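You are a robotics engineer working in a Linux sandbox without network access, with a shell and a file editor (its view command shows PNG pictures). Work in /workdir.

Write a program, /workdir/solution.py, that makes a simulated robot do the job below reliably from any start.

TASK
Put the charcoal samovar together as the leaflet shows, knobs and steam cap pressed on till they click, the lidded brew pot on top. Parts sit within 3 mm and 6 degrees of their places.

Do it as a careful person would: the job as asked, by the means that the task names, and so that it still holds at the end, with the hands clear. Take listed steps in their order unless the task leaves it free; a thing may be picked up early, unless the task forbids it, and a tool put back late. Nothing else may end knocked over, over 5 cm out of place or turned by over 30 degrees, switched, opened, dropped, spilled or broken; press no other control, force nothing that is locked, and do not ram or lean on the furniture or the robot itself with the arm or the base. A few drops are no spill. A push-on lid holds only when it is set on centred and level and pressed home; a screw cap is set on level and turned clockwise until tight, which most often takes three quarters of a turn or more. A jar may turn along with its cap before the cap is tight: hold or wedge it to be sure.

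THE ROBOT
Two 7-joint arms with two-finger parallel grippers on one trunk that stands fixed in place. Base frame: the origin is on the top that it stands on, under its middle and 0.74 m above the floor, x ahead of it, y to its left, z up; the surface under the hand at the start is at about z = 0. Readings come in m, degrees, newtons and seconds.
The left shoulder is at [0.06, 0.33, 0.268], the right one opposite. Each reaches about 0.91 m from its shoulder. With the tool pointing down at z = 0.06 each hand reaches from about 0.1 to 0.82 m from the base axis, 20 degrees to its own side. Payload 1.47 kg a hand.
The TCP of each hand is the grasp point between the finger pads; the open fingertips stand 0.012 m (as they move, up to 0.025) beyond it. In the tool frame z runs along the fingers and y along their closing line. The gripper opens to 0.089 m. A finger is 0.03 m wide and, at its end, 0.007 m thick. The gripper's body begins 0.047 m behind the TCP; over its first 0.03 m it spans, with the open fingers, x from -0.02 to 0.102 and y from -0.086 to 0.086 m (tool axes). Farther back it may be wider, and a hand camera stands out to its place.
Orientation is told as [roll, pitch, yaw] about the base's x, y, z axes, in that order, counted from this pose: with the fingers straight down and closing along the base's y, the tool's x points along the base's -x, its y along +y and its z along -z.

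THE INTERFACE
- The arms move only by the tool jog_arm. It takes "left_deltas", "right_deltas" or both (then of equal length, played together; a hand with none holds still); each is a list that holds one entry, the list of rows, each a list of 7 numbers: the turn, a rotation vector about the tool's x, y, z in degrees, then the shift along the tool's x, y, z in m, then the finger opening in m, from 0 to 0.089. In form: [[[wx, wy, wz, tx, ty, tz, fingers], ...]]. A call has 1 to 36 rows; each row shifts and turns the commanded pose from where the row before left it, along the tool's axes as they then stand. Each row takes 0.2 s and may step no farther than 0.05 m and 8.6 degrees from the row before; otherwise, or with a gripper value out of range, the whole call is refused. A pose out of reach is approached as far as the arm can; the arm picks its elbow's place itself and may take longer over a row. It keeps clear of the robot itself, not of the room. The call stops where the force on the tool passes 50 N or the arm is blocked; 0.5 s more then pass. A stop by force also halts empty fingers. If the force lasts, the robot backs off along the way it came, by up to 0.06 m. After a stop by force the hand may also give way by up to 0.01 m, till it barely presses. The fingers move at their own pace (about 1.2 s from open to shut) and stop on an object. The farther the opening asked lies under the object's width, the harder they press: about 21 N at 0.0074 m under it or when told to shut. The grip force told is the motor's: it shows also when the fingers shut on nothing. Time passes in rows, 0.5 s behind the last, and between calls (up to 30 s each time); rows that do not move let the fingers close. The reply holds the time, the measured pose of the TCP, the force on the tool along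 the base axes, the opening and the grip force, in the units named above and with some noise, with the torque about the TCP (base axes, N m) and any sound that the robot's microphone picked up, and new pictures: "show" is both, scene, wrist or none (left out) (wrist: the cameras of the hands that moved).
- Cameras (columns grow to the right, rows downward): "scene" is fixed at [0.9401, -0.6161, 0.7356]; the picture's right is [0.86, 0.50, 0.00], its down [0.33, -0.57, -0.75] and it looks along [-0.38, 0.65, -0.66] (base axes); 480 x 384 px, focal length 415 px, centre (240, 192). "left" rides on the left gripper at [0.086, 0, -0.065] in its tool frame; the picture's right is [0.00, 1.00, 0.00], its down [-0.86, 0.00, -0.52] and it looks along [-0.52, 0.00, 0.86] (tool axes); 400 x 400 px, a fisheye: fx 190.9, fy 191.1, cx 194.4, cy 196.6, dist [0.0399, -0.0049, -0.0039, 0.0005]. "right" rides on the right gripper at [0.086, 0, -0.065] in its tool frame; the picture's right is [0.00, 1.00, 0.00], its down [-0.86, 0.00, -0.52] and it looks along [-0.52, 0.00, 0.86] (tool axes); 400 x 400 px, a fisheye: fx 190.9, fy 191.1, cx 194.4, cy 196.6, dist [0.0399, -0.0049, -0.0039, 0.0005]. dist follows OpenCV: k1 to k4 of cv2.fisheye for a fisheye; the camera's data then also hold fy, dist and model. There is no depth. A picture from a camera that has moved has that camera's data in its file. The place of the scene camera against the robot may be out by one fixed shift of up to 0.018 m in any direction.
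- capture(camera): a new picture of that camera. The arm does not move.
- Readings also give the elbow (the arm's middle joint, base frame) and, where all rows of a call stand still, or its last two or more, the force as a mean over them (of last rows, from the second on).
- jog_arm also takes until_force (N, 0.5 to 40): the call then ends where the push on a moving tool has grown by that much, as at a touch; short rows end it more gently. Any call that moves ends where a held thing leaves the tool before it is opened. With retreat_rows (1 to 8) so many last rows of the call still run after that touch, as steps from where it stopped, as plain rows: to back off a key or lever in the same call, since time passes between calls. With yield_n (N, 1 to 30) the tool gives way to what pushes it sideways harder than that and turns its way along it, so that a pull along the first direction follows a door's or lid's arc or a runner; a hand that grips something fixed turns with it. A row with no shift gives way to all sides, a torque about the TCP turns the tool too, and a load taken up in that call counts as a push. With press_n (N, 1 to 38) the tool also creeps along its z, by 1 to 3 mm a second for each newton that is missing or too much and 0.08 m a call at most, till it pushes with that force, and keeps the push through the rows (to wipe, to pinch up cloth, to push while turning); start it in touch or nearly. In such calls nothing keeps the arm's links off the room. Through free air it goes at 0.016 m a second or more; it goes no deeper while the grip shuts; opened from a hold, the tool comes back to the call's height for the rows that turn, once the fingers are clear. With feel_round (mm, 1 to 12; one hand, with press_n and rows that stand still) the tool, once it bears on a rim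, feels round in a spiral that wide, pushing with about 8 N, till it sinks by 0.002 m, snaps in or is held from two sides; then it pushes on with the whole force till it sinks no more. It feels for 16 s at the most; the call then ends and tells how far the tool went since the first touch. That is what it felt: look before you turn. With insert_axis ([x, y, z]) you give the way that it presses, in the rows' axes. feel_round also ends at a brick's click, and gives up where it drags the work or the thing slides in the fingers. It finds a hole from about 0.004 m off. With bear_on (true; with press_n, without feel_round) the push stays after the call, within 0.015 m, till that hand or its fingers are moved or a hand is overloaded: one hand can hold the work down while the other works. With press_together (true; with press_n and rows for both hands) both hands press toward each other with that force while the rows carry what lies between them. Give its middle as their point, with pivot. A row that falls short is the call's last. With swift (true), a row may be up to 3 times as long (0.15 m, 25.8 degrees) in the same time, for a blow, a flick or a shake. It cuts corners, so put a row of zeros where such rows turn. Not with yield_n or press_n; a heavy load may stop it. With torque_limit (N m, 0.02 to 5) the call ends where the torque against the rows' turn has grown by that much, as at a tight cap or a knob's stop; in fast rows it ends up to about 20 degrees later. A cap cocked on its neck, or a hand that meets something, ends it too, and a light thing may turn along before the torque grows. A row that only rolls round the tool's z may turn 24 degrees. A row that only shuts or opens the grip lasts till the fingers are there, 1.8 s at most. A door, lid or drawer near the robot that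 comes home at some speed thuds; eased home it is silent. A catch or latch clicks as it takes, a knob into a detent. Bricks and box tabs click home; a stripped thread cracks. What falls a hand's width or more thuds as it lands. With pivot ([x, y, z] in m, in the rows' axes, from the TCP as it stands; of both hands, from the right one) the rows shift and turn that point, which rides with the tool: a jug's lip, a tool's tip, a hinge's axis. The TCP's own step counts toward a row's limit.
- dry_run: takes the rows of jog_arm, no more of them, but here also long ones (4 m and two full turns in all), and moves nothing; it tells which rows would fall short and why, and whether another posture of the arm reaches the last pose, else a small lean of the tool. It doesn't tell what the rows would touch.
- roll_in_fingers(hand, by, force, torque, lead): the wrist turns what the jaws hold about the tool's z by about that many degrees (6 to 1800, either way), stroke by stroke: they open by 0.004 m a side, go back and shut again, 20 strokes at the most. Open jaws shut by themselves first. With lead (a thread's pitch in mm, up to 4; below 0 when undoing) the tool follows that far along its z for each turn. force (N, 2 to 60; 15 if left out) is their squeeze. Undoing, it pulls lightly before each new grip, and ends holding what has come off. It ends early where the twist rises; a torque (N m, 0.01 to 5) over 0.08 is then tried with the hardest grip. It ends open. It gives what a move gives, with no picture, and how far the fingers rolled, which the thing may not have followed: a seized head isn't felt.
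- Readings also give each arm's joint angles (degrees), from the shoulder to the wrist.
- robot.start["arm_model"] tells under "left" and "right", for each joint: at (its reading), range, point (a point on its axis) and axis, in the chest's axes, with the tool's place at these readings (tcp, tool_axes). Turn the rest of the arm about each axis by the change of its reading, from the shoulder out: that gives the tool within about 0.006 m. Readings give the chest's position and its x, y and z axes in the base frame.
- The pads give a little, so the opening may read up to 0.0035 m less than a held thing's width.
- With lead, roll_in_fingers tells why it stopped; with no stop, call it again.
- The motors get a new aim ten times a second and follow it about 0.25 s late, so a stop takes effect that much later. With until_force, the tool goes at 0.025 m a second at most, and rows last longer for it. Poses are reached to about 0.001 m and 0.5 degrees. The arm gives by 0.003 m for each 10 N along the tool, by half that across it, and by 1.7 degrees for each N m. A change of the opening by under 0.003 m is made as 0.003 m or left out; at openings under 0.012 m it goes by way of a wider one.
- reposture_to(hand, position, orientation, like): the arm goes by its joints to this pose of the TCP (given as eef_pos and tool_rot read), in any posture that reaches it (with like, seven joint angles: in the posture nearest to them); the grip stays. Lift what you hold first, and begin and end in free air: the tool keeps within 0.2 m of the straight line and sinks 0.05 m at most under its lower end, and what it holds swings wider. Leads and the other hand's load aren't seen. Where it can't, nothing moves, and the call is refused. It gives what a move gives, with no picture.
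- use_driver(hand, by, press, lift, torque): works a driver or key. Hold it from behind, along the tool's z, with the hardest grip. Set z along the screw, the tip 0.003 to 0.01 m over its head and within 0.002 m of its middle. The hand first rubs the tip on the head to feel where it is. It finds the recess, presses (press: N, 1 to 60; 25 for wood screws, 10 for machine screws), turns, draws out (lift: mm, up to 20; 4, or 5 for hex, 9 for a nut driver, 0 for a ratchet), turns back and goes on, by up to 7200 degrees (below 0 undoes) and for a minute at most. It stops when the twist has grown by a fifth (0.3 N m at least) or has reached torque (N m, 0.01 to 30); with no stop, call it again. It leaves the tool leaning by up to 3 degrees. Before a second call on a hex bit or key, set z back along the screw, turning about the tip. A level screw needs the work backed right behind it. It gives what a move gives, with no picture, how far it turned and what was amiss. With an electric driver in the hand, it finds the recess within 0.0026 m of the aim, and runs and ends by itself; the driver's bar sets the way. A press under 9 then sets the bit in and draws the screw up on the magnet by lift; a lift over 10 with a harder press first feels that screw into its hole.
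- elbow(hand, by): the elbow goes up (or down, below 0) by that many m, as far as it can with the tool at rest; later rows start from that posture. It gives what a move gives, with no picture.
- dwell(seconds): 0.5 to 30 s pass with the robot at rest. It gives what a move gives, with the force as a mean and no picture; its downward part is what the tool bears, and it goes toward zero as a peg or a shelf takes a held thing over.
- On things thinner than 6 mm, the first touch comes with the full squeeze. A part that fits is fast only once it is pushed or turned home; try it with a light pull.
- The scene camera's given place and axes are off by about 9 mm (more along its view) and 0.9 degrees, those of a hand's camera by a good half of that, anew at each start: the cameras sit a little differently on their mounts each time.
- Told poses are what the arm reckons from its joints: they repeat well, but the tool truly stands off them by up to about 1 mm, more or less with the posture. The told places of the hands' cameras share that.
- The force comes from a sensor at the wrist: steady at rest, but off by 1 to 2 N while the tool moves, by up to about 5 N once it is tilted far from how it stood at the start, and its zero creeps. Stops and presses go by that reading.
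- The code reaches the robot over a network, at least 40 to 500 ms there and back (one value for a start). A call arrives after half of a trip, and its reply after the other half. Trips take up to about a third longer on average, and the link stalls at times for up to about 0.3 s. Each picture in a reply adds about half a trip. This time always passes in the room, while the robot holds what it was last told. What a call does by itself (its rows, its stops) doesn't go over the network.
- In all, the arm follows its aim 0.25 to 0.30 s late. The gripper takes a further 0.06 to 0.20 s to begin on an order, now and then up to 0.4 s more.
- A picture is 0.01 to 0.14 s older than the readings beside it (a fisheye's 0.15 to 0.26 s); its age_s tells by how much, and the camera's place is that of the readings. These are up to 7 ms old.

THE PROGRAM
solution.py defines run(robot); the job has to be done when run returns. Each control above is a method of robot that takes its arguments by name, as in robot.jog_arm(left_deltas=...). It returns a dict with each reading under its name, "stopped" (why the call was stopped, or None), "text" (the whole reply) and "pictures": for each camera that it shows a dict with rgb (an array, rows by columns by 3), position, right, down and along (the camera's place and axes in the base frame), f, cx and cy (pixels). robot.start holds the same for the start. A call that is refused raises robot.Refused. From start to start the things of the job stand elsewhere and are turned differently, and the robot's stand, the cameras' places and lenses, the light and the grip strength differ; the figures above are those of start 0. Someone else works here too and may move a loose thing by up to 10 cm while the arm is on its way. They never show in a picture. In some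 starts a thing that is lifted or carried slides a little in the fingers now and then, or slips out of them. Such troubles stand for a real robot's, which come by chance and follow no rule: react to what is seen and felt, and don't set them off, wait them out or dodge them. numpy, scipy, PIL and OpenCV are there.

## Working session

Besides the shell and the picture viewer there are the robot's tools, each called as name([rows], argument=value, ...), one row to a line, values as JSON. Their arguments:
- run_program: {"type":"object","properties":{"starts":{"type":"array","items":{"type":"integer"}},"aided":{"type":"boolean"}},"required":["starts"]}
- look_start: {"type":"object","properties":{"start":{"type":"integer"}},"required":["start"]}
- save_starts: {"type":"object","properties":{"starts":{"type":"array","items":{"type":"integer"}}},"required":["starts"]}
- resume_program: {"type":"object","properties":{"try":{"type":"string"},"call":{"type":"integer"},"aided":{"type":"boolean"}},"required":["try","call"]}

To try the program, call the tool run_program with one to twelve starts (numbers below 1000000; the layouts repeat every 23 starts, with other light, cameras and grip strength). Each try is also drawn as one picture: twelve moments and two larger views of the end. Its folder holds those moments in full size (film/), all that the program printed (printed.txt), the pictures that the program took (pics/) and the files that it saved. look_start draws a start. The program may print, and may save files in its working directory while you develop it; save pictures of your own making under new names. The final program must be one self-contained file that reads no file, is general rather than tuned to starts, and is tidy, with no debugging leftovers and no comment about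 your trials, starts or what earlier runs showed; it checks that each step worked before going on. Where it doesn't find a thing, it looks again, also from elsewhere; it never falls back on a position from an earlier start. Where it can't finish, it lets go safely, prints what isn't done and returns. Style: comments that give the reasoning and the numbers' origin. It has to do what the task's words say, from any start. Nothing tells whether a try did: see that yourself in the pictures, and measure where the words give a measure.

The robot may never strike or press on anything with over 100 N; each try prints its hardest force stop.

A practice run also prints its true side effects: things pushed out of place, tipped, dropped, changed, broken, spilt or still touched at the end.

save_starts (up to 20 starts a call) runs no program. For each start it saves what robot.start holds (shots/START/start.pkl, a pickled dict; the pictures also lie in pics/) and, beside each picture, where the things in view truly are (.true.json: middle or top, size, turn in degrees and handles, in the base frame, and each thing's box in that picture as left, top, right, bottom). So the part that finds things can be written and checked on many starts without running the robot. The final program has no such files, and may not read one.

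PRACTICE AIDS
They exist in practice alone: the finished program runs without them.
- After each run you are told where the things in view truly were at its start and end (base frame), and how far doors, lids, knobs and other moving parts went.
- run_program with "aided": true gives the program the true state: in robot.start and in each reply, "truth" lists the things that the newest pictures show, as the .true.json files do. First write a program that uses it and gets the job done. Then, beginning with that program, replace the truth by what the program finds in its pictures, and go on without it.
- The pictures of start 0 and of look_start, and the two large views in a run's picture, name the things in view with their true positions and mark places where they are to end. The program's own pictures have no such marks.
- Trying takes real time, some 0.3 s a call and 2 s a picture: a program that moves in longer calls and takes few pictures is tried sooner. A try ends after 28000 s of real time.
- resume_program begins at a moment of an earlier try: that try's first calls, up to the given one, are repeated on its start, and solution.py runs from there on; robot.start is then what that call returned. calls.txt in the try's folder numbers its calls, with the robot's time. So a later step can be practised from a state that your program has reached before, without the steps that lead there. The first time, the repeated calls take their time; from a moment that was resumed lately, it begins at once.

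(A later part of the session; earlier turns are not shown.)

```bash
cd /workdir; cat src/45_find.py src/50_arm.py
```

```text
# ---------------------------------------------------------------- finding the things

def level(shift, twist):
    """The leeway of a thing that stands upright at a known height."""
    return np.array([shift, shift, 0, 0, 0, twist], float)


def loose(shift, twist):
    return np.array([shift] * 3 + [twist] * 3, float)


def find_standing(kind, evidence, low, high, step, yaws):
    """The best place for a thing that stands on the table, from a grid of places and the yaws."""
    spots = at_height(lattice(low, high, step).reshape(-1, 2), kind.middle[2])
    middles = np.repeat(spots, len(yaws), 0)
    turns = np.tile([turn(Z * yaw) for yaw in yaws], (len(spots), 1, 1))
    return climb(kind, middles, turns, evidence, level(0.6 * step, 6 * (len(yaws) > 1)), keep=1)[0]


def spun(thing, yaw):
    """The thing turned about its own axis."""
    return Thing(thing.kind, thing.pose @ Pose(R=turn(Z * yaw)))


def find_samovar(kind, views, others, near, calibrate=False):
    """The samovar, as far as it is built, within a good 10 cm of a place. With calibrate, the mounts of the cameras
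    are corrected on it. The round body comes first, since the thin forks can't be matched till all else is right."""
    evidence = [Evidence(view, others) for view in views]
    body = find_standing(BODY if calibrate else kind, evidence, near[:2] - 0.12, near[:2] + 0.13, 0.02, [0])
    body = fit(Thing(BODY, body.pose), views, others, level(0.02, 0), (16, 12, 10, 8, 6, 5, 4, 3), calibrate=calibrate)
    evidence = [Evidence(view, others, body.middle, kind.radius) for view in views]
    samovar = max((spun(Thing(kind, body.pose), yaw) for yaw in range(0, 360, 2)), key=lambda s: match(s, evidence))

    def borne_out(option):
        share, length = support(Thing(FITTINGS, option.pose), views, others + [option])
        return (share - 0.3) * length

    # Colour finds the square foot. Which of its sides have the forks and the tap, only their edges tell for sure.
    samovar = max((fit(spun(samovar, yaw), views, others, level(0.002, 3), (5, 3, 2)) for yaw in range(0, 360, 90)),
                  key=borne_out)
    return fit(samovar, views, others, level(0.005, 3), (5, 4, 3, 2, 2, 1.5, 1.5), calibrate=calibrate)


def find_leaflet(evidence, others):
    """It stands between the arms and faces away from the robot."""
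    leaflet = find_standing(LEAFLET, evidence, (0.12, -0.2), (0.36, 0.2), 0.04, range(60, 121, 15))
    # Its printed frame makes rival edges, so the fit is begun from several places.
    views = [e.view for e in evidence]
    fits = [fit(Thing(LEAFLET, leaflet.pose.nudged(np.array([x, y, 0, 0, 0, yaw]))), views, others, level(0.03, 8),
                (12, 8, 5, 3, 2)) for x, y, yaw in ((0, 0, 0), (0.01, 0.02, 4), (0.01, -0.02, -4))]
    return max(fits, key=lambda thing: support(thing, views, others)[0])


def find_boards(evidence, others):
    """Wood on wood shows by its edges alone, where a board is some 20 % lighter than the table. The wood in the
    pictures is laid flat, and on either side of the robot the rectangle with the clearest four such sides is a board."""
    cell, views, boards = 0.002, [e.view for e in evidence], []
    for side in (-1, 1):
        corner = np.array([0.52 - 0.32, side * 0.27 - 0.32])
        points = at_height(lattice(corner, corner + 0.639, cell), BOARD_TOP * MM)
        slopes, count = 0, 0
        for e in evidence:
            odds, seen = e.read(e.pose.inv(points), WOOD)
            wood = ndimage.binary_erosion(seen & (odds > -0.3), iterations=2)
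            flat = tones(sample(e.view.image, e.view.project(points)))[..., 0]
            slopes, count = slopes + np.stack(np.gradient(flat, axis=(1, 0))) * wood, count + wood
        slopes = np.clip(slopes / (count + 0.5), -0.06, 0.06)
        size, best = slopes.shape[1:], (-1, None)
        half = np.round(np.array(BOARD_HALF) * MM / cell).astype(int)
        for yaw in np.arange(0, 180, 1.5):
            warp = cv2.getRotationMatrix2D((size[1] / 2, size[0] / 2), yaw, 1)
            score = 0
            for k, normal in enumerate(turn(Z * yaw).T[:2]):
                across = cv2.warpAffine(np.float32(normal[0] * slopes[0] + normal[1] * slopes[1]), warp, size)
                rise = cv2.blur(across, (1, 2 * half[1]) if k == 0 else (2 * half[0], 1), borderType=cv2.BORDER_CONSTANT)
                score = score + sum(np.roll(np.maximum(s * rise, 0) ** 0.5, s * half[k], 1 - k) for s in (1, -1))
            score[:half[1]] = score[-half[1]:] = score[:, :half[0]] = score[:, -half[0]:] = 0
            row, column = np.unravel_index(score.argmax(), size)
            spot = corner + cell * cv2.invertAffineTransform(warp) @ (column, row, 1)
            best = max(best, (score.max(), Pose([*spot, 0], turn(Z * yaw))), key=lambda b: b[0])
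        boards.append(fit(Thing(BOARD, best[1]), views, others, level(0.003, 1), (3, 2)))
    return boards


def find_fixtures(boards, views, others):
    """The holders and rails are on one of the boards, one way round or the other."""
    guesses = [spun(Thing(FIXTURES, board.pose), yaw) for board in boards for yaw in (0, 180)]
    return max(guesses, key=lambda guess: support(guess, views, others)[0])


def rest_turns(kind):
    """Ways in which a part may be turned to start a search from: upright, upside down and lying."""
    tips = [np.eye(3)] + [turn(X * 180)] * (not kind.reversible)
    turns = [tip @ turn(Z * yaw) for tip in tips for yaw in range(0, kind.period or 1, 20)]
    return np.array(turns + [turn(Z * yaw) @ turn(X * 90) @ turn(Z * roll)
                             for yaw in range(0, 180 if kind.reversible else 360, 20)
                             for roll in range(0, kind.period or 1, 45)])


def search(kind, spot, evidence, shift, ground):
    """The ways in which a part may lie near the spot, by colour, the best first."""
    turns = rest_turns(kind)
    spots = spot + shift * np.array([(0, 0, 0), X, Y, -X, -Y])
    return climb(kind, np.repeat(spots, len(turns), 0), np.tile(turns, (len(spots), 1, 1)), evidence,
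                 loose(shift, 14), ground)


def sightings(kind, evidence, ground, count):
    """The places where most pictures agree on the part's colour, at the heights where its middle can be."""
    cell, found = 0.004, []
    material = np.bincount(kind.dots[1], kind.dots[2].sum(0)).argmax()
    standing = kind.high[2] - kind.middle[2]
    for height in {round(min(kind.high[1], standing), 2), round(standing, 2)}:
        points = at_height(lattice(*FIELD, cell), height)
        points[..., 2] += ground(points)
        odds, seen = np.sum([e.read(e.pose.inv(points).astype(np.float32), material) for e in evidence], 0)
        # A patch of the part's own size counts, a wider field of its colour does not.
        votes, size = np.maximum(odds + 0.5 * seen, 0) / (seen + 3), min(kind.high[1], 0.025) / cell
        votes = ndimage.gaussian_filter(votes, 0.5 * size) - ndimage.gaussian_filter(votes, 2.5 * size)
        peaks = (votes == ndimage.maximum_filter(votes, 7)) & (votes > 0.05) & (points[..., 0] < FAR_EDGE + 0.008)
        found += zip(votes[peaks], points[peaks])
    best = []
    for vote, point in sorted(found, key=lambda f: -f[0]):
        if len(best) < count and all(span(point, other) > 0.015 for _, other in best):
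            best.append((vote, point))
    return best


def merit(thing, evidence, others):
    """How well the pictures bear the thing out, by its edges and its colours: over 0.4 if it is there."""
    return support(thing, [e.view for e in evidence], others)[0] * np.clip(match(thing, evidence)[1] / 0.3, 0, 1)


def find_part(kind, evidence, others, ground, ruled_out=(), least=0.4):
    """The part at the best of its sightings, or None. A true find is worth about 1, a false one up to 0.7."""
    best, most = None, least
    for vote, spot in sightings(kind, evidence, ground, 6 + len(ruled_out)):
        if any(span(spot, other) < 0.012 for other in ruled_out):
            continue
        near = [e for e in evidence if e.view.shows(e.view.project(spot))]
        part = search(kind, spot, near, 0.002 + 0.2 * kind.radius, ground)[0]
        if match(part, near)[1] > 0.1 and part.middle[0] < FAR_EDGE + 0.008:
            part = fit(part, [e.view for e in near], others, loose(0.003, 8), (3, 2, 1.5))
            if (value := merit(part, near, others) + 0.5 * vote) > most:
                best, most = part, value
        if most > 0.95:
            break
    return best


def turned_about_middle(thing, R):
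    return Thing(thing.kind, thing.pose.nudged(np.r_[0, 0, 0, turn_of(R)], thing.kind.middle))


def difference(thing, pose):
    """How far (m) and by how many degrees the thing is off a pose, its symmetries allowed for."""
    kind, R = thing.kind, pose.R.T @ thing.pose.R
    tilt = angle(R[:, 2], Z)
    if kind.period:
        tilt = min(np.linalg.norm(turn_of(R @ turn(Z * yaw))) for yaw in range(0, 360, kind.period))
    return np.linalg.norm(thing.middle - pose(kind.middle)), min(tilt, 180 - tilt) if kind.reversible else tilt


def with_pins_found(lid, views, others):
    """The lid turned so that its pins and vent, brass on brass and too small for colour, lie on edges."""
    yaws = np.arange(0, 360, 2)
    shares = [support(spun(Thing(PINS, lid.pose), yaw), views, others + [lid])[0] for yaw in yaws]
    return spun(lid, yaws[np.argmax(shares)])


def let_down(part, ground):
    """A part that is nearly on the ground rests on it."""
    gap = (part.cloud[:, 2] - ground(part.cloud)).min()
    return Thing(part.kind, part.pose.shifted(-Z * gap * (abs(gap) < 0.0025)))


def examine(guess, views, others, ground):
    """How a part lies that is thought to be near the guess, from close views; and the merit of that."""
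    kind = guess.kind
    evidence = [Evidence(view, others, guess.middle, 1.5 * kind.radius + 0.015) for view in views]
    finds = search(kind, guess.middle, evidence, 0.002 + 0.2 * kind.radius, None if guess.aloft else ground)
    # Colour hardly tells one end from the other, and of the chunky knobs and cap not even where the axis is.
    options = finds + [turned_about_middle(found, turn(found.pose.R[:, 1] * 180)) for found in finds]
    if kind in (KNOB, CAP):
        options += [turned_about_middle(finds[0], R @ finds[0].pose.R.T) for R in rest_turns(kind)]
    guesses = []
    for option in options:
        if all(difference(option, other.pose)[1] > 25 for other in guesses):
            guesses.append(option)
    if kind is POT:
        guesses.append(spun(guesses[0], 180))

    def worth(thing):
        return support(thing, views, others)[0] + 0.5 * match(thing, evidence)[1]

    part = max((fit(start, views, others, loose(0.003, 10), (5, 4, 3, 2, 1.5)) for start in guesses + [guess]), key=worth)
    if kind is LID:
        part = fit(with_pins_found(part, views, others), views, others, loose(0.001, 2), (2, 1.5))
    # One that is nearly on end stands exactly so, unless that fits clearly worse.
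    end = Z * np.sign(part.pose.axis[2])
    upright = turned_about_middle(part, swing(part.pose.axis, end)) if angle(part.pose.axis, end) < 10 else part
    part, upright = (fit(let_down(option, ground), views, others, level(0.002, 3), (2, 1.5)) for option in (part, upright))
    part = upright if worth(upright) > worth(part) - 0.04 else part
    # A round part is counted as turned so that its y axis is level, which gives it a level closing line.
    return part if kind.period else spun(part, bearing(part.pose.R[2])), merit(part, evidence, others)


def find_load(held, view, others, lifted):
    """Where a part sits in the fingers, and the support for that. One picture tells little of its distance, so all
    but one way of shifting must be known. The pads fix it along the closing line. Till it is lifted, the ground fixes
    its height. After that it can only sink and swing, which is believed if it fits clearly better than staying put.
    The outline of a small, round part hardly shows a swing, and its reflections feign one; so there is little allowed."""
    tool, pivot = view.tool, held.pose.inv(view.tool(Z * 0.015))
    line = tool.R[:, 1]
    forward = unit(np.cross(line, Z))
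    axes = np.column_stack([forward, line, np.cross(forward, line)])
    spin = 3 * (held.kind.period == 360)
    if not lifted:
        part = fit(held, [view], others, np.array([2 * MM, 0.3 * MM, 0.2 * MM, 0.5, 1, spin]), axes=axes, pivot=pivot)
        return part, support(part, [view], others)[0]
    options = [(held, support(held, [view], others)[0])]
    twists, leeway = ((0, -9, 9), 4) if held.kind.radius > 0.025 else ((0,), 1.5)
    for sink, twist in product((0, 0.005), twists):
        slid = Thing(held.kind, held.pose.nudged(np.r_[-sink * axes[:, 2], twist * line], pivot))
        part = fit(slid, [view], others, np.array([0.5 * MM, 0.3 * MM, 2.5 * MM, 0.5, leeway, spin]), axes=axes, pivot=pivot)
        share, length = support(part, [view], others)
        options.append((part, share - (1.3 + 0.7 * bool(sink or twist)) / np.sqrt(length + 1)))
    return max(options, key=lambda option: option[1])
# ---------------------------------------------------------------- the arms

DOWN = np.diag([-1.0, 1.0, -1.0])  # the tool's axes at roll = pitch = yaw = 0


class Trouble(Exception):
    """A step did not go as it should."""


class Surprise(Trouble):
    """The things do not lie as they are believed to."""


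class Chain:
    """Kinematics of one arm, from the joint axes that the robot tells."""

    def __init__(self, model, chest):
        self.at = np.array(model['at'])
        self.points = chest(model['point'])
        self.axes = unit(np.array(model['axis'])) @ chest.R.T
        u, _, vt = np.linalg.svd(np.array(model['tool_axes']).T)
        self.tool = chest @ Pose(model['tcp'], u @ vt)
        self.shoulder = self.points[0]
        self.side = np.sign(self.shoulder[1])

    def forward(self, joints):
        """The tool's pose, and a point and the direction of each joint axis."""
        R, p, points, axes = np.eye(3), np.zeros(3), [], []
        for point, axis, change in zip(self.points, self.axes, joints - self.at):
            points.append(R @ point + p)
            axes.append(R @ axis)
            R = R @ turn(axis * change)
            p = points[-1] - R @ point
        return Pose(p, R) @ self.tool, np.array(points), np.array(axes)

    def solve(self, pose):
        """Joint angles for the pose with the elbow straight up (third joint at 0), or None."""
        wrist = pose.p - 0.247 * pose.axis - self.shoulder
        if np.linalg.norm(wrist) > 0.72:  # the links from the shoulder to the wrist, laid end to end
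            return None
        yaw = bearing((swing(pose.axis, -Z) @ pose.R @ DOWN)[:, 0])
        joints = np.array([-self.side * bearing(wrist), 20, 0, 100, 0, 60,
                           self.side * ((yaw - bearing(wrist)) % 360 - 180)])
        used = [0, 1, 3, 4, 5, 6]
        for _ in range(12):
            tool, points, axes = self.forward(joints)
            error = np.concatenate([pose.p - tool.p, 0.3 * cv2.Rodrigues(pose.R @ tool.R.T)[0].ravel()])
            if np.linalg.norm(error) < 0.0005:
                joints[6] = (joints[6] + 180) % 360 - 180
                return joints
            slope = np.hstack([np.cross(axes, tool.p - points), 0.3 * axes])[used]
            step = np.degrees(np.linalg.solve(slope @ slope.T + 2e-5 * np.eye(6), slope @ error))
            joints[used] += step * min(1, 25 / np.abs(step).max())
        return None


class Link:
    """The robot, its newest readings, and whether it has heard a click."""

    def __init__(self, robot):
        self.robot, self.reading, self.clicked = robot, robot.start, False

    def call(self, tool, **arguments):
        """Tells why the call was stopped, or None."""
        try:
            self.reading = getattr(self.robot, tool)(**arguments)
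        except self.robot.Refused as refusal:
            raise Trouble(f'{tool} was refused: {refusal}') from refusal
        self.clicked |= any(sound in str(self.reading.get('heard')) for sound in ('snap', 'click'))
        return self.reading['stopped']


class Arm:
    """One hand, its camera and the moves that it can make. load is the held part, in the tool frame."""

    def __init__(self, link, name):
        self.link, self.name, self.camera = link, name, Camera()
        start = link.reading
        self.chain = Chain(start['arm_model'][name], Pose(start['chest position'], np.array(start['chest axes']).T))
        self.opening, self.load, self.load_width, self.taken_at = WIDE, None, 0, None
        self.berth = Pose([0.3, self.chain.side * 0.47, 0.33], turn(Z * 180) @ DOWN)  # beside the leaflet, out of the way

    def read(self, key):
        return np.array(self.link.reading[f'{self.name}_{key}'])

    @property
    def pose(self):
        R = Rotation.from_euler('xyz', self.read('tool_rot'), degrees=True).as_matrix()
        return Pose(self.read('eef_pos'), R @ DOWN)

    @property
    def width(self):
        return float(self.read('grip_width'))

    @property
    def gripping(self):
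        """The pads give by up to 3.5 mm; fingers that have closed farther have lost the part."""
        return self.width > self.load_width - 0.0035

    @property
    def parked(self):
        return np.linalg.norm(self.pose.p - self.berth.p) < 0.02

    @property
    def held(self):
        """The load in the base frame."""
        return Thing(self.load.kind, self.pose @ self.load.pose)

    @property
    def grasp(self):
        return Grasp(self.load.pose.inv, round(self.load_width, 4), 0)

    def look(self):
        picture = self.link.robot.capture(camera=self.name)['pictures'][self.name]
        return View(picture, self.camera, self.pose, self.width)

    def jog(self, steps, **options):
        """Play rows of turn and shift with the present opening; tells why they were stopped, or None."""
        rows = [[*map(float, step), float(self.opening)] for step in steps]
        return self.link.call('jog_arm', **{f'{self.name}_deltas': [rows]}, **options)

    def set_opening(self, opening):
        """A row that only moves the fingers lasts till they are there."""
        if opening != self.opening:
            self.opening = opening
            self.jog([np.zeros(6)])

    def check(self, stopped, goal):
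        """A move must end at its goal with the load in the hand; one that is out of reach ends without a word."""
        if self.load and not self.gripping:
            raise Trouble(f'the {self.load.kind.name} slipped out of the fingers')
        if stopped:
            raise Surprise(f'the {self.name} arm was stopped: {stopped}')
        if goal and np.linalg.norm(self.pose.p - goal.p) > 0.005:
            raise Trouble(f'the {self.name} arm fell short')

    def move(self, goal, step=0.03, touch=None):
        """Go straight to the goal, a step (m) a row. With touch, stop at that force (N), and tell if it came."""
        start = self.pose
        twist, shift = turn_of(start.R.T @ goal.R), goal.p - start.p
        n = int(max(np.linalg.norm(shift) / step, np.linalg.norm(twist) / 5)) + 1
        steps = [np.r_[twist / n, shift / n @ start.R @ turn(twist * k / n)] for k in range(n)] + [np.zeros(6)]
        for first in range(0, n, 35):
            stopped = self.jog(steps[first:first + 35 + (first + 35 >= n)], **{'until_force': touch} if touch else {})
            touched = bool(touch and stopped and 'as was asked' in stopped)
            self.check(not touched and stopped, not touched and first + 35 >= n and goal)
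            if touched:
                return True
        return False

    def off(self, goal):
        """How far the tool is from the goal, in mm or degrees, whichever is more."""
        return max(np.linalg.norm(self.pose.p - goal.p) / MM, np.linalg.norm(turn_of(self.pose.R.T @ goal.R)))

    def creep(self, goal, step, force):
        """Go a way that should be free, and back off if it is not."""
        start = self.pose
        if self.off(goal) > 1.5 and self.move(goal, step, force):
            self.move(self.pose.shifted(0.01 * unit(start.p - goal.p)))
            raise Surprise(f'the {self.name} hand met something on its way')

    def settle(self, goal, within):
        """A move ends up to 1.7 mm off; a second and third bring the tool within half a millimetre."""
        for _ in range(3):
            if self.off(goal) > within:
                self.move(goal, 0.01)

    def press_down(self, force):
        """From a touch, push straight down till something clicks or that force is reached, and ease off again.
        The arm gives by 0.3 to 0.6 mm a newton, and outward as well as up, which would tip the samovar: so it is
        led inward as it goes, and each step makes up for the drift and the sideways force of the last."""
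        spot, zero = self.pose.p, self.read('ft_force')
        inward, gone, rest = unit(at_height(self.chain.shoulder - spot, 0)), np.zeros(3), [np.zeros(6)]
        for _ in range(20):
            push = self.read('ft_force') - zero
            if self.link.clicked or push[2] > force or spot[2] - self.pose.p[2] > 0.008:
                break
            step = np.clip((force - push[2]) * 0.3 * MM, 1.5 * MM, 4 * MM) * (0.3 * inward - Z)
            step += at_height(0.7 * (spot - self.pose.p) + 0.12 * MM * push, 0)
            gone += step
            if self.jog([np.r_[0, 0, 0, step @ self.pose.R]] + rest):
                return  # a stop has eased off already
        self.jog([np.r_[0, 0, 0, -gone @ self.pose.R / 4]] * 4 + rest)

    def let_go(self, opening):
        """Open, and draw back along the fingers."""
        self.load = None
        self.set_opening(opening)
        self.move(self.pose.shifted(-HOVER * self.pose.axis), 0.008)

    def swing_to(self, goal, joints, splits=2):
        """Go by the joints. Unlike a jog, which lets the elbow wander sideways, this keeps it up.
        A swing that is refused for its wide arc is made in halves."""
        orientation = Rotation.from_matrix(goal.R @ DOWN).as_euler('xyz', degrees=True)
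        try:
            stopped = self.link.call('reposture_to', hand=self.name, position=goal.p.tolist(),
                                     orientation=orientation.tolist(), like=joints.tolist())
        except Trouble:
            if not splits:
                raise
            halfway = (self.read('joint angles') + joints) / 2
            self.swing_to(self.chain.forward(halfway)[0], halfway, splits - 1)
            return self.swing_to(goal, joints, splits - 1)
        self.check(stopped, goal)
```

```bash
cd /workdir; cat src/30_things.py src/20_hand.py; cat tmp/rl.py
```

```text
# ---------------------------------------------------------------- the things of the job
# All sizes are in mm and were fitted to the edges in close pictures. A part's origin is the middle of its
# underside, with z up as it is to sit and x and y as the samovar's.

def sphere_points(n):
    z = 2 * (np.arange(n) + 0.5) / n - 1
    phi = np.arange(n) * np.pi * (3 - np.sqrt(5))
    return np.column_stack([np.sqrt(1 - z * z) * np.cos(phi), np.sqrt(1 - z * z) * np.sin(phi), z])


SIGHTS = sphere_points(200)


class Kind:
    """What all things of one kind share. period: the turn about z after which it looks the same, 0 if round.
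    reversible: it looks the same end over end. cloud: surface points to keep the hand off."""

    def __init__(self, name, pieces, spacing, period=0, reversible=False):
        self.name, self.period, self.reversible = name, period, reversible
        self.shape = Shape(pieces, spacing)
        self.cloud = np.vstack([self.shape.skin(2.5 * spacing * MM)[0], self.shape.rims[0][::2]])
        self.low, self.high = self.cloud.min(0), self.cloud.max(0)
        self.middle = Z * (self.low[2] + self.high[2]) / 2
        self.radius = np.linalg.norm(self.cloud - self.middle, axis=1).max()

    @cached_property
    def dots(self):
        """A few hundred surface points, their materials, and the area each shows to each of the SIGHTS."""
        points, normals, areas, materials = self.shape.skin(np.sqrt(self.shape.skin(self.radius)[2].sum() / 300))
        shown = []
        for sight in SIGHTS:
            eye = self.middle + sight
            reach = np.linalg.norm(points - eye, axis=1)
            first = self.shape.cast(eye, (points - eye) / reach[:, None])[0]
            shown.append(np.maximum(normals @ sight, 0) * areas * (first > reach - 0.0003))
        shown = np.array(shown, np.float32)
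        used = shown.max(0) > 0
        return points[used], materials[used], shown[:, used]


class Thing:
    """A thing of some kind where it is believed to be."""

    def __init__(self, kind, pose):
        self.kind, self.pose = kind, pose

    @property
    def middle(self):
        return self.pose(self.kind.middle)

    @property
    def cloud(self):
        return self.pose(self.kind.cloud)

    @property
    def tipped(self):
        return (abs(self.pose.axis[2]) if self.kind.reversible else self.pose.axis[2]) < 0.7

    @property
    def aloft(self):
        return self.cloud[:, 2].min() > 0.05

    def cast(self, eye, rays):
        """Distance to the first hit of each ray (inf for a miss), and the material there."""
        distance, material = np.full(len(rays), np.inf), np.full(len(rays), -1)
        off = self.middle - eye
        near = np.flatnonzero(off @ off - np.maximum(rays @ off, 0) ** 2 < (self.kind.radius + MM) ** 2)
        for batch in np.array_split(near, len(near) // 4000 + 1) if len(near) else ():
            distance[batch], material[batch] = self.kind.shape.cast(self.pose.inv(eye), rays[batch] @ self.pose.R)
        return distance, material


def samovar_body():
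    return [Lathe(BRASS, [(0, 18), (32, 18), (22, 32), (22, 52), (39.3, 62.6), (57.9, 87.3), (58.5, 109.5),
                          (57.2, 127.3), (50.5, 143), (52, 147), (52, 150), (46.6, 150, TIN), (52, 120), (49, 90),
                          (42, 66.4), (19.5, 66.4), (19.5, 81), (18.9, 81), (16.4, 73), (16.4, 66.4), (0, 66.4)])]


def samovar_fittings():
    """The square plate on its four feet, the tap at -y and the two forks with their notched seats."""
    pieces = [block(BRASS, (-47.4, -47.4, 13), (47.4, 47.4, 18.5)),
              Lathe(BRASS, [(0, 67), (9.75, 67), (9.75, 90), (6.5, 90), (5.7, 87.5, BLACK), (5.7, 70), (0, 70)],
                    (0, -88, 0)),
              rod(BRASS, 3.2, (0, -40, 73.5), (0, -81, 73.5)), rod(BRASS, 3.7, (0, -95, 80.4), (0, -109.7, 70.6)),
              rod(BRASS, 3.7, (0, -109.7, 70.6), (0, -110.6, 57))]
    pieces += [Lathe(BRASS, [(0, 0), (5.5, 0), (8, 4), (8, 9.5), (6.5, 13), (0, 13)], (x, y, 0))
               for x, y in product((-40, 40), repeat=2)]
    for R in (np.eye(3), turn(Z * 180)):
        for y in (-23.5, 23.5):
            pieces.append(rod(BRASS, 2.6, R @ (50, y, 120), R @ (95.2, y, 120)))
            pieces += [Prism(BRASS, [(88 + s * 3.5, 120), (88 + s * 7.9, 120), (88 + s * 7.9, 135), (88 + s * 3.5, 130)],
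                             y - 2, y + 2, R) for s in (-1, 1)]
    return pieces


def tube(material, inner, outer, low, high, at=(0, 0, 0), axis=Z):
    return Lathe(material, [(inner, low), (outer, low), (outer, high), (inner, high), (inner, low)], at, axis)


BODY = Kind('samovar body', samovar_body(), 2)
FITTINGS = Kind('foot, tap and forks', samovar_fittings(), 2)
SAMOVAR = Kind('samovar', samovar_body() + samovar_fittings(), 2, period=360)
GRIP = Kind('wooden grip', [
    Lathe(BRASS, [(0, -27.5), (3, -27.5), (3, -20, BROWN), (6, -20), (9, -15), (9, 15), (6, 20), (3, 20, BRASS),
                  (3, 27.5), (0, 27.5)])], 1.2, reversible=True)
KEY = Kind('tap key', [
    Lathe(BRASS, [(0, 0), (2.8, 0), (4.5, 2), (4.5, 17.5), (9, 17.5), (9, 20), (3.6, 22), (0, 22)]),
    *[tube(BRASS, 3.3, 6.9, -2.9, 2.9, (x, 0, 38.2 + z), Y) for x, z in ((9, 0), (-9, 0), (0, 8.2), (0, -8.2))]],
    1, period=180)
FLUE = Kind('flue', [
    Lathe(COPPER, [(12.8, 0), (14.8, 0), (16, 2), (16, 118), (14.8, 120), (12.8, 120, BLACK), (12.8, 0)])],
    2, reversible=True)
PINS = Kind('pins and vent', [rod(BRASS, 1.5, (40, 0, 14.5), (40, 0, 21)), rod(BRASS, 1.5, (-40, 0, 14.5), (-40, 0, 21)),
                              rod(BRASS, 3.4, (0, 40, 14.5), (0, 40, 21.2))], 0.8)
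LID = Kind('ring lid', [
    Lathe(BRASS, [(19, 0), (43, 0), (46, 7), (53, 7), (54, 8.5), (54, 10), (42.4, 14), (21.6, 17.6), (21.6, 32),
                  (16.5, 32), (16.5, 3.4), (19, 0)]), *PINS.shape.pieces], 1.5, period=360)
CAP = Kind('steam cap', [
    Lathe(BRASS, [(5, 0), (8.2, 0), (8.4, 14), (7.1, 16), (3, 17.7), (0, 17.7), (0, 10, BLACK), (5, 10), (5, 0)])], 0.8)
KNOB = Kind('lid knob', [
    Lathe(BLACK, [(3, 0), (7.8, 0), (8.4, 9), (9.4, 14.3), (9.2, 18.2), (7.9, 19.7), (3, 21), (0, 21), (0, 10), (3, 10),
                  (3, 0)])], 0.8)
CROWN = Kind('crown', [
    Lathe(BRASS, [(18.5, 0), (21.9, 0), (21.9, 5.6), (29, 23.3), (29, 34), (24.4, 34), (22.6, 30), (22.6, 24),
                  (16.5, 24), (16.5, 3), (18.5, 0)])], 1.5)
POT = Kind('brew pot', [
    Lathe(WHITE, [(0, 0), (21.2, 0), (22.5, 11.3), (26.6, 19.9), (28.9, 25.2, BLUE), (28.9, 33, WHITE), (28.6, 39.8),
                  (21.1, 52), (15.6, 52, BLACK), (15.6, 46), (24, 30), (15, 8), (0, 8)]),
    rod(WHITE, 5, (-24, 0, 20.4), (-39.6, 0, 31)), rod(WHITE, 3.3, (-39.6, 0, 31), (-47.9, 0, 50.2)),
    *[rod(WHITE, 2.9, (a[0], 0, a[1]), (b[0], 0, b[1]))
      for a, b in pairwise([(23, 44.6), (42.8, 45.2), (46.6, 32.8), (42.7, 25.9), (26, 21)])]], 1.5, period=360)
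POT_LID = Kind('pot lid', [
    Lathe(WHITE, [(0, 0), (13, 0), (15, 2), (15, 7), (20, 7), (20, 9), (12, 12), (5.5, 13.5, BLUE), (6.8, 16),
                  (6.8, 24.5), (4, 26), (0, 26)])], 1.2)

BOARD_HALF, BOARD_TOP = (120, 145), 10
BOARD = Kind('board', [block(WOOD, (-BOARD_HALF[0], -BOARD_HALF[1], 0), (*BOARD_HALF, BOARD_TOP))], 3, period=180)
BOARD.cloud = BOARD.shape.rims[0]  # its top counts as ground
FIXTURES = Kind('holders and rails', [
    tube(WOOD, 16.3, 21.3, 10, 22, (-70, 90, 0)), tube(WOOD, 4.8, 10, 10, 29, (70, 90, 0)),
    *[block(WOOD, (x - 2.6, -110, 10), (x + 2.6, -80.5, 15)) for x in (-62.5, -37.5, 37.5, 62.5)]], 2)
LEAFLET = Kind('leaflet', [
    block(WHITE, (-210, -96.5, 0), (210, 96.5, 1)),
    Prism(WHITE, [(-96.5, 0), (-93, 0), (34, 263), (31, 265)], -210, 210, turn(Z * 90))], 5, period=360)
LEAFLET.cloud = LEAFLET.cloud[LEAFLET.cloud[:, 2] > 0.025]  # parts may lie against its foot, where a touch is harmless
# ---------------------------------------------------------------- the hand

WIDE = 0.089
LENS = Pose([0.086, 0, -0.065], turn(Y * -31.2) @ turn(Z * 90))  # the hand camera in the tool frame, as told


def tip_of(width):
    """How far the fingertips stand beyond the TCP; measured by touching the table at these openings."""
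    return np.interp(width / MM, [0, 20, 30, 50, 70, 89], [24.2, 25, 24.8, 22.9, 18.8, 12.3]) * MM


def bar(start, end, half_thickness, half_depth, across):
    """A box (centre, axes, half sizes) that runs from start to end and is half_depth deep along across."""
    start, end = np.array(start, float), np.array(end, float)
    along = unit(end - start)
    return ((start + end) / 2, np.column_stack([along, across, np.cross(along, across)]),
            (np.linalg.norm(end - start) / 2, half_depth, half_thickness))


class Hand:
    """The gripper, its camera and the wrist as boxes in the tool frame.
    The sizes (mm) were read off pictures that one hand took of the other. A load adds the box round it."""

    def __init__(self, width, load=None):
        gap, tip, swung = width / MM / 2, tip_of(width) / MM, (width / MM - 20) / 69
        knuckle = (55 + 24 * swung, -43 - 25 * swung)
        boxes = [bar((0, s * (gap + 3.7), tip), (0, s * (gap + 3.7), tip - 42), 3.7, 15.3, X) for s in (-1, 1)]
        for s in (-1, 1):
            root = (0, s * (gap + 10), tip - 44)
            boxes += [bar((0, s * (gap + 10), tip - 8), (0, s * (gap + 10), tip - 48), 5, 9, X),
                      bar(root, (0, s * (knuckle[0] + 4), knuckle[1] - 2), 9, 8, X),
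                      bar((0, s * knuckle[0], knuckle[1] + 6), (0, s * 45, -88), 9, 7, X),
                      bar(root, (0, s * 19, -70), 8, 14, X)]
        boxes += [bar((2, 0, -46), (2, 0, -90), 52, 27, X), bar((0, 0, -90), (0, 0, -155), 49, 36, X),
                  bar((-45, 0, -79), (-45, 0, -121), 17, 14, X), bar((85, 0, -67), (101, 0, -95), 16, 16, Y),
                  bar((34, 0, -123), (88, 0, -87), 7, 8, Y), bar((0, 8, -155), (0, 8, -180), 47, 39, X),
                  bar((0, 0, -180), (0, 0, -290), 42, 42, X)]
        if load:
            low, high = load.kind.low, load.kind.high
            boxes.append((load.pose((low + high) / 2) / MM, load.pose.R, (high - low) / 2 / MM))
        self.centres, self.axes, self.halves = (np.array(column, float) for column in zip(*boxes))
        self.centres *= MM
        self.halves *= MM
        self.stacked = self.axes.transpose(1, 0, 2).reshape(3, -1)
        self.offsets = np.einsum('bi,bij->bj', self.centres, self.axes)
        arms = np.array(list(product((-1, 1), repeat=3))) * self.halves[:, None]
        self.corners = (self.centres[:, None] + np.einsum('bij,bkj->bki', self.axes, arms)).reshape(-1, 3)
        self.low, self.high = self.corners.min(0), self.corners.max(0)

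    def distance(self, points):
        """From each point to the nearest box."""
        local = self.stacked.T @ points.T - self.offsets.reshape(-1, 1)
        outside = np.maximum(np.abs(local) - self.halves.reshape(-1, 1), 0) ** 2
        return np.sqrt((outside[::3] + outside[1::3] + outside[2::3]).min(0))

    def cast(self, eye, rays, grow=0.0007):
        """Distance along each ray to the hand; the camera's own housing is left out for an eye at the lens."""
        start = (eye @ self.stacked).reshape(-1, 3) - self.offsets
        slow = 1 / ((rays @ self.stacked).reshape(-1, *self.halves.shape) + 1e-15)
        middle, half = -start * slow, (self.halves + grow) * np.abs(slow)
        enter, leave = (middle - half).max(2), (middle + half).min(2)
        return np.where((enter < leave) & (enter > 0.025), enter, np.inf).min(1)


hand_at = cache(Hand)
"""a logged run: views, scene at a checkpoint"""
from dd import *
import sol
KINDS={k.name:k for k in (*KIND.values(),FIXTURES)}
class Run:
    def __init__(s,run):
        s.dir=glob.glob(f'/workdir/runs/{run}*')[0]; s.L=pickle.load(open(s.dir+'/log.pkl','rb')); s.M=pickle.load(open(s.dir+'/marks.pkl','rb'))
    def reading(s,n):
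        while isinstance(s.L[n][2],str) or s.L[n][0]=='capture': n-=1
        return s.L[n][2]
    def job(s,n):
        """state at the last checkpoint before call n, readings of call n"""
        class R: start=s.L[0][2]
        j=Job(R); m=s.M[max(k for k in s.M if k<=n)] if any(k<=n for k in s.M) else s.M[min(s.M)]; sc=j.scene; un=lambda d:Thing(KINDS[d[0]],Pose(*d[1:]))
        sc.samovar,sc.leaflet,sc.fixtures,*sc.boards=map(un,m['fixed']); sc.loose=list(map(un,m['loose'])); sc.set_placed(list(map(un,m['placed'])))
        for a,(p,Rm,o) in zip(j.arms,m['arms']): a.camera.mount,a.opening=Pose(p,Rm),o
        j.link.reading=s.reading(n); s.j=j; return j
    def view(s,n):
        h=s.L[n][1]['camera']; p=dict(s.L[n][2]['pictures'][h]); p['rgb']=cv2.imdecode(p['rgb'],1); l=s.reading(n)
        return View(p,next(a for a in s.j.arms if a.name==h).camera,tool_of(l,h),l[h+'_grip_width'])
    def views(s,n,count):
        return [s.view(k) for k in [k for k in range(n+1) if s.L[k][0]=='capture'][-count:]]
    def truth(s,n,kind):
        return [u for u in s.L[n][2].get('truth',[]) if KIND.get(u['name']) is kind]
def whole(v,things,n=600):
    im=cv2.resize(v.rgb,(n,n),interpolation=cv2.INTER_CUBIC)
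    for t in things: dots(im,(outline(t,v,[o for o in things if o is not t])[1]+.5)*n/400-.5)
    return im
```

```bash
cd /workdir; cat src/40_sight.py
```

```text
# ---------------------------------------------------------------- pictures

# Where things may lie: the part of the table top between the robot's feet and the far edge, x and y in m.
FAR_EDGE = 0.73
FIELD = np.array([(0.25, -0.58), (FAR_EDGE + 0.05, 0.52)])

# Colour clusters, measured on sample pictures under many lights. A colour is log R, log R/G and log G/B, less the
# same for the table's wood in that picture, which takes out the exposure and the colour cast.
# Each row: material, share, mean, and the lower triangle of the Cholesky factor of the scatter.
CLUSTERS = [
    (WOOD, 0.89, (0.03, -0.01, -0.01), (0.103, -0.025, 0.029, -0.010, 0.041, 0.041)),
    (WOOD, 0.11, (-0.34, 0.05, 0.03), (0.173, -0.014, 0.038, -0.019, 0.042, 0.043)),
    (FLOOR, 1.00, (-0.10, 0.17, 0.25), (0.099, -0.026, 0.030, -0.021, 0.028, 0.043)),
    (BRASS, 0.37, (-0.03, 0.06, 0.34), (0.220, -0.099, 0.057, -0.132, 0.146, 0.156)),
    (BRASS, 0.35, (-0.35, 0.26, 0.78), (0.136, -0.024, 0.092, -0.076, 0.174, 0.157)),
    (BRASS, 0.18, (-0.54, 0.29, 0.78), (0.199, -0.031, 0.098, -0.030, 0.190, 0.207)),
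    (BRASS, 0.09, (-0.87, 0.50, 1.03), (0.251, -0.065, 0.104, 0.281, -0.071, 0.184)),
    (BLACK, 0.49, (-1.11, -0.10, -0.20), (0.600, -0.032, 0.047, -0.046, 0.021, 0.053)),
    (BLACK, 0.33, (-1.19, 0.09, 0.03), (0.637, -0.047, 0.082, 0.006, 0.139, 0.113)),
    (BLACK, 0.18, (-2.02, 0.48, 0.03), (0.498, 0.125, 0.245, 0.327, -0.185, 0.122)),
    (BROWN, 0.73, (-0.56, 0.30, 0.17), (0.248, -0.108, 0.085, -0.116, 0.076, 0.103)),
    (BROWN, 0.27, (-1.00, 0.42, 0.40), (0.241, -0.078, 0.107, -0.015, 0.125, 0.194)),
    (COPPER, 0.32, (-0.23, 0.36, 0.29), (0.217, -0.175, 0.138, -0.198, 0.144, 0.075)),
    (COPPER, 0.68, (-0.27, 0.67, 0.73), (0.108, -0.019, 0.051, -0.027, 0.083, 0.075)),
    (WHITE, 0.78, (0.16, -0.16, -0.29), (0.116, -0.021, 0.032, -0.023, 0.031, 0.033)),
    (WHITE, 0.22, (-0.29, -0.04, -0.15), (0.260, -0.035, 0.062, -0.041, 0.089, 0.051)),
    (BLUE, 1.00, (-0.78, -0.13, -0.45), (0.482, 0.031, 0.137, 0.150, 0.155, 0.077)),
    (TIN, 1.00, (-1.53, -0.08, -0.11), (0.491, -0.018, 0.069, -0.019, 0.059, 0.087))]


def tones(rgb):
    """The 8 keeps the grain of dark pixels from swamping their colour."""
    red, green, blue = np.moveaxis(np.log(rgb + np.float32(8)), -1, 0)
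    return np.stack([red, red - green, green - blue], -1)


def likelihoods(colours):
    """The density of each colour under each material; the small constant stands for glints and reflections."""
    density = np.full((FLOOR + 1, len(colours)), 0.003, np.float32)
    for material, share, mean, (a, b, c, d, e, f) in CLUSTERS:
        z = (colours - np.float32(mean)) @ np.linalg.inv([(a, 0, 0), (b, c, 0), (d, e, f)]).T.astype(np.float32)
        density[material] += share / (15.7 * a * c * f) * np.exp(-0.5 * np.minimum((z * z).sum(1), 60))
    return density


def sample(image, pixels):
    """Bilinear values of an image at pixel positions of any array shape."""
    flat = pixels.reshape(-1, 2).astype(np.float32)
    grid = np.resize(flat, (len(flat) // 1024 + 1, 1024, 2)) if len(flat) else np.zeros((1, 1, 2), np.float32)
    values = cv2.remap(image, grid, None, cv2.INTER_LINEAR, borderMode=cv2.BORDER_REPLICATE)
    return values.reshape(-1, *image.shape[2:])[:len(flat)].reshape(pixels.shape[:-1] + image.shape[2:])


def lattice(low, high, step):
    """The points of a plane grid, as an array of rows by columns by (first, second coordinate)."""
    return np.stack(np.meshgrid(*(np.arange(a, b, step) for a, b in zip(low, high))), -1)


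def at_height(points, z):
    return np.concatenate([points[..., :2], np.full((*points.shape[:-1], 1), z)], -1)


class Camera:
    """How a hand camera truly sits, against where it is told to be."""

    def __init__(self):
        self.mount = Pose()


class View:
    """One picture of a hand camera, with the pose and the opening of that hand."""

    def __init__(self, picture, camera, tool, width):
        self.camera, self.tool, self.hand = camera, tool, hand_at(round(width, 4))
        u, _, vt = np.linalg.svd(np.column_stack([picture[k] for k in ('right', 'down', 'along')]))
        self.told = Pose(picture['position'], u @ vt)
        self.rgb = picture['rgb']
        self.image = self.rgb.astype(np.float32)
        self.size = np.array(self.rgb.shape[1::-1])
        self.focal = np.array([picture['f'], picture['fy']], np.float32)
        self.centre = np.array([picture['cx'], picture['cy']], np.float32)
        self.dist = [float(k) for k in picture['dist']]

    @property
    def pose(self):
        return self.told @ self.camera.mount

    def stretch(self, theta):
        k, t = self.dist, theta * theta
        return 1 + t * (k[0] + t * (k[1] + t * (k[2] + t * k[3])))

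    def pixels_of(self, local):
        """Where points given in the camera's own axes appear."""
        r = np.sqrt(local[..., 0] ** 2 + local[..., 1] ** 2) + 1e-9
        theta = np.minimum(np.arctan2(r, local[..., 2]), 1.6)
        return local[..., :2] * (theta * self.stretch(theta) / r)[..., None] * self.focal + self.centre

    def project(self, points):
        return self.pixels_of(self.pose.inv(points))

    def rays(self, pixels):
        m = (pixels - self.centre) / self.focal
        theta = r = np.maximum(np.linalg.norm(m, axis=-1, keepdims=True), 1e-12)
        for _ in range(4):
            theta = r / self.stretch(theta)
        return np.concatenate([m * np.sin(theta) / r, np.cos(theta)], -1) @ self.pose.R.T

    def shows(self, pixels):
        """The lens lights a circle of some 210 px; its rim is dim and smeared."""
        inside = (pixels > 3).all(-1) & (pixels < self.size - 4).all(-1)
        return inside & (np.linalg.norm(pixels - self.centre, axis=-1) < 200)

    def hand_depth(self, rays):
        return self.hand.cast(self.tool.inv(self.pose.p), rays @ self.tool.R)

    def depth(self, rays, things):
        """How far each ray goes before the hand or one of the things stops it."""
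        return np.min([self.hand_depth(rays)] + [thing.cast(self.pose.p, rays)[0] for thing in things], 0)

    @cached_property
    def wood(self):
        """The colour of the table: the median over the pixels that look at it, of those that could be wood."""
        pixels = lattice((0, 0), self.size, 5).reshape(-1, 2)
        rays = self.rays(pixels)
        spots = self.pose.p[:2] + rays[:, :2] * self.pose.p[2] / np.maximum(-rays[:, 2:], 0.01)
        colours = tones(sample(self.image, pixels))
        # Under any light the wood has log G/B between 0.2 and 0.5; brass lies above, white and black below.
        good = self.shows(pixels) & (abs(colours[:, 2] - 0.36) < 0.24) & (colours[:, 0] > 4)
        table = good & (spots > (0.1, -0.6)).all(1) & (spots < (FAR_EDGE, 0.5)).all(1)
        return np.median(colours[table if table.sum() > 50 else good if good.any() else slice(None)], 0)


# ---------------------------------------------------------------- finding things by their colours

class Evidence:
    """What the colours in a picture say about a further thing, given those that are known.
    With a centre and a radius, only the part of the picture round that ball is used."""

    def __init__(self, view, things, centre=None, radius=None):
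        self.view, self.pose = view, view.pose
        low, high = np.zeros(2), view.size
        if centre is not None:
            outline = view.project(centre + radius * SIGHTS)
            low, high = np.clip(outline.min(0), 0, high - 2), np.clip(outline.max(0), 2, high)
        self.step = 1 if np.prod(high - low) < 150 ** 2 else 1.6
        self.corner = np.floor(low).astype(np.float32)
        pixels = lattice(self.corner, np.maximum(high, self.corner + 2), self.step)
        self.rows, self.columns = pixels.shape[:2]
        pixels = pixels.reshape(-1, 2)
        self.rays = view.rays(pixels)
        self.density = likelihoods(tones(sample(view.image, pixels)) - view.wood)
        # Where nothing is known, it is mostly wood, beyond the table the floor, and now and then anything else.
        spots = self.pose.p[0] + self.rays[:, 0] * self.pose.p[2] / np.maximum(-self.rays[:, 2], 0.01)
        self.rival = (0.6 * self.density[WOOD] + np.where(spots > FAR_EDGE - 0.01, 0.4, 0.01) * self.density[FLOOR]
                      + 0.01 * self.density.sum(0) + 0.004)
        self.depth = np.where(view.shows(pixels), view.hand_depth(self.rays), 0)
        self.depth[np.isfinite(self.depth)] = 0
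        for thing in things:
            self.explain(thing)

    def explain(self, thing):
        """From now on the thing hides what is behind it, and its own colour is no news in front of it."""
        distance, material = thing.cast(self.pose.p, self.rays)
        hit = np.flatnonzero(distance < self.depth)
        self.depth[hit] = distance[hit] + 0.002
        if thing.kind is LEAFLET:  # printed in all colours
            self.rival[hit] = self.density[:, hit].max(0)
        else:
            self.rival[hit] = np.maximum(self.density[material[hit], hit], 0.3 * self.rival[hit])
        self.__dict__.pop('odds', None)

    @cached_property
    def odds(self):
        """From -1, surely not that material, to 1."""
        return (self.density - self.rival) / (self.density + self.rival)

    def read(self, local, materials):
        """The odds at points given in the camera's axes, 0 where they can't be seen, and whether they can."""
        column, row = np.moveaxis((self.view.pixels_of(local) - self.corner) / self.step + 0.5, -1, 0)
        inside = (column >= 0) & (column < self.columns) & (row >= 0) & (row < self.rows)
        index = (row.astype(int) * self.columns + column.astype(int)) * inside
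        seen = inside & (np.einsum('...i,...i', local, local) < self.depth[index] ** 2)
        return self.odds[materials, index] * seen, seen


def likeness(kind, middles, turns, evidence):
    """For each guess of where the thing's middle is and how it is turned: the odds summed over the area that it
    would cover in the pictures, and that area. Both are solid angles."""
    points, materials, shown = kind.dots
    points = (points - kind.middle).astype(np.float32)
    score, area = np.zeros((2, len(middles)))
    for e in evidence:
        sight = np.einsum('nij,ni->nj', turns, e.pose.p - middles)
        weight = shown[(sight @ SIGHTS.T).argmax(1)]
        local = points @ (turns.transpose(0, 2, 1) @ e.pose.R).astype(np.float32)
        odds, seen = e.read(local + e.pose.inv(middles).astype(np.float32)[:, None], materials)
        near = 1 / (sight * sight).sum(1)
        score += (weight * odds).sum(1) * near
        area += (weight * seen).sum(1) * near
    return score, area


def climb(kind, middles, turns, evidence, leeway, ground=None, rounds=9, keep=4):
    """Improve all guesses side by side by a pattern search whose steps shrink from the leeway, dropping the worst
    as it goes. With a ground, each guess is let down onto it. Gives things, the best first."""

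    def moved(steps):
        n, tries = steps.shape[:2]
        R = Rotation.from_rotvec(steps[..., 3:].reshape(-1, 3), degrees=True).as_matrix() @ np.repeat(turns, tries, 0)
        p = (middles[:, None] + steps[..., :3]).reshape(-1, 3)
        if ground:
            points = (kind.dots[0] - kind.middle) @ R.transpose(0, 2, 1) + p[:, None]
            p[:, 2] += (ground(points) - points[..., 2]).max(1)
        return p.reshape(n, tries, 3), R.reshape(n, tries, 3, 3), likeness(kind, p, R, evidence)[0].reshape(n, tries)

    middles, turns, scores = (a[:, 0] for a in moved(np.zeros((len(middles), 1, 6))))
    axes = np.diag(leeway)[(leeway > 0) & ((np.arange(6) != 2) | (ground is None))]
    for k in range(rounds):
        order = np.argsort(-scores)[:max(keep, int(20 * 0.65 ** k))]
        middles, turns, scores = middles[order], turns[order], scores[order]
        steps = axes * 0.78 ** k
        probes = moved(np.tile(np.vstack([steps, -steps]), (len(order), 1, 1)))
        ahead, behind = np.split(probes[2], 2, 1)
        bend = np.maximum(2 * scores[:, None] - ahead - behind, 0.5 * abs(ahead - behind) + 1e-12)
        leap = moved(((0.5 * (ahead - behind) / bend) @ steps)[:, None] * np.array([0.5, 1])[:, None])
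        options = [np.concatenate([a[:, None], b, c], 1) for a, b, c in zip((middles, turns, scores), probes, leap)]
        middles, turns, scores = (a[np.arange(len(order)), options[2].argmax(1)] for a in options)
    return [Thing(kind, Pose(middles[i] - turns[i] @ kind.middle, turns[i])) for i in np.argsort(-scores)]


def match(thing, evidence):
    """The thing's summed odds, and their mean over what should be seen of it: near 1 if it is there."""
    score, area = likeness(thing.kind, thing.middle[None], thing.pose.R[None], evidence)
    return score[0], score[0] / (area[0] + 1e-4)


# ---------------------------------------------------------------- fitting things by their edges

def outline(thing, view, others):
    """The thing's edges that show in the view: points, pixels, directions along and across, and weights."""
    shape, pose, eye = thing.kind.shape, thing.pose, view.pose.p
    points, tangents, valid = shape.edges(pose.inv(eye))
    points, tangents = pose(points[valid]), tangents[valid] @ pose.R.T
    pixels = view.project(points)
    run = (view.project(points + 0.1 * shape.spacing * tangents) - pixels) * 10
    length, distance = np.linalg.norm(run, axis=1), np.linalg.norm(points - eye, axis=1)
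    keep = view.shows(pixels) & (length > 0.2)
    keep[keep] = thing.cast(eye, unit(points[keep] - eye))[0] > distance[keep] - 0.0003
    points, pixels, along, length, distance = points[keep], pixels[keep], unit(run[keep]), length[keep], distance[keep]
    across = along[:, ::-1] * (1, -1)
    sides = [view.rays(pixels + s * across) for s in (-1.5, 1.5)]
    keep = np.minimum(*(view.depth(rays, others) for rays in sides)) > distance - 0.001
    # An edge between two materials is sure to show; one within a material only by the shading.
    border = np.not_equal(*(thing.cast(eye, rays)[1] for rays in sides))
    weights = np.minimum(length, 1.5) / 1.5 * np.where(border, 1, 0.25)
    return points[keep], pixels[keep], along[keep], across[keep], weights[keep]


def find_edges(view, pixels, along, across, reach):
    """The offset (px) of the nearby colour step across each model edge, and how clear it is, from 0 to 1."""
    offsets = np.arange(-reach - 1.25, reach + 1.3, 0.5)
    line = pixels[:, None] + offsets[:, None] * across[:, None]
    profile = sum(sample(view.image, line + k * along[:, None]) for k in (-1, 0, 1)) / 3
    step = np.linalg.norm(profile[:, 3:] - profile[:, :-3], axis=2)
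    offsets = offsets[2:-3] + 0.25
    before, here, after = step[:, :-2], step[:, 1:-1], step[:, 2:]
    peaks = here * (here >= before) * (here > after)
    best = np.arange(len(step)), (peaks * np.exp(-0.85 * (offsets / reach) ** 2)).argmax(1)
    fine = 0.25 * (before - after)[best] / np.minimum((before - 2 * here + after)[best], -1e-6)
    # Grain gives steps of up to some 10 grey levels; 35 is a plain edge.
    return offsets[best[1]] + np.clip(fine, -0.25, 0.25), np.minimum(peaks[best] / 35, 1) * (peaks[best] > 10)


def support(thing, views, others):
    """The share of the thing's edges that lie on edges in the pictures, and how much edge (px) was in view."""
    found = total = 0.0
    for view in views:
        _, pixels, along, across, weights = outline(thing, view, others)
        offsets, clarity = find_edges(view, pixels, along, across, 2)
        found += (weights * clarity * np.exp(-0.5 * (offsets / 0.7) ** 2)).sum()
        total += weights.sum()
    return found / (total + 1), 1.5 * total


def fit(thing, views, others, leeway, reaches=(4, 3, 2, 1.5), axes=np.eye(3), pivot=None, calibrate=False):
    """The thing moved so that its edges lie on those in the pictures. leeway tells how far it may well be off,
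    along (m) and about (degrees) the axes, which run through its middle or a pivot in its own frame.
    With calibrate, the mounts of the cameras are corrected as well."""
    thing, pivot = Thing(thing.kind, thing.pose), thing.kind.middle if pivot is None else pivot
    cameras = list(dict.fromkeys(view.camera for view in views)) if calibrate else []
    # The mounts are said to be off by about 5 mm and half a degree.
    prior = np.maximum(np.concatenate([leeway] + [[0.006] * 3 + [0.8] * 3] * len(cameras)), 1e-7)
    gone = np.zeros(len(prior))
    for reach in reaches:
        slopes, errors, weights = [], [], []
        for view in views:
            points, pixels, along, across, weight = outline(thing, view, others)
            offsets, clarity = find_edges(view, pixels, along, across, reach)
            pull = np.column_stack([((view.project(points + 1e-5 * d) - pixels) * across).sum(1) for d in np.eye(3)]) * 1e5
            slope = [pull @ axes, np.radians(np.cross(points - thing.pose(pivot), pull)) @ axes]
            for camera in cameras:
                own = -view.told.R * (camera is view.camera)
                slope += [pull @ own, np.radians(np.cross(points - view.pose.p, pull)) @ own]
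            slopes.append(np.hstack(slope) * prior)
            errors.append(offsets)
            weights.append(weight * clarity ** 2)
        slope, error, weight = np.vstack(slopes), np.concatenate(errors), np.concatenate(weights)
        scale, step = max(0.5, reach / 3), np.zeros(len(prior))
        for _ in range(6):
            # Geman-McClure weights drop the wrong edges; neighbours err together, so four count as one.
            w = weight / (1 + ((error - slope @ step) / scale) ** 2) ** 2 / (4 * scale ** 2)
            step = np.linalg.solve((slope.T * w) @ slope + np.eye(len(prior)), (slope.T * w) @ error - gone)
        gone += step
        step = (step * prior).reshape(-1, 6)
        thing.pose = thing.pose.nudged((step[0].reshape(2, 3) @ axes.T).ravel(), pivot)
        for camera, change in zip(cameras, step[1:]):
            camera.mount = camera.mount.nudged(change)
    return thing
```

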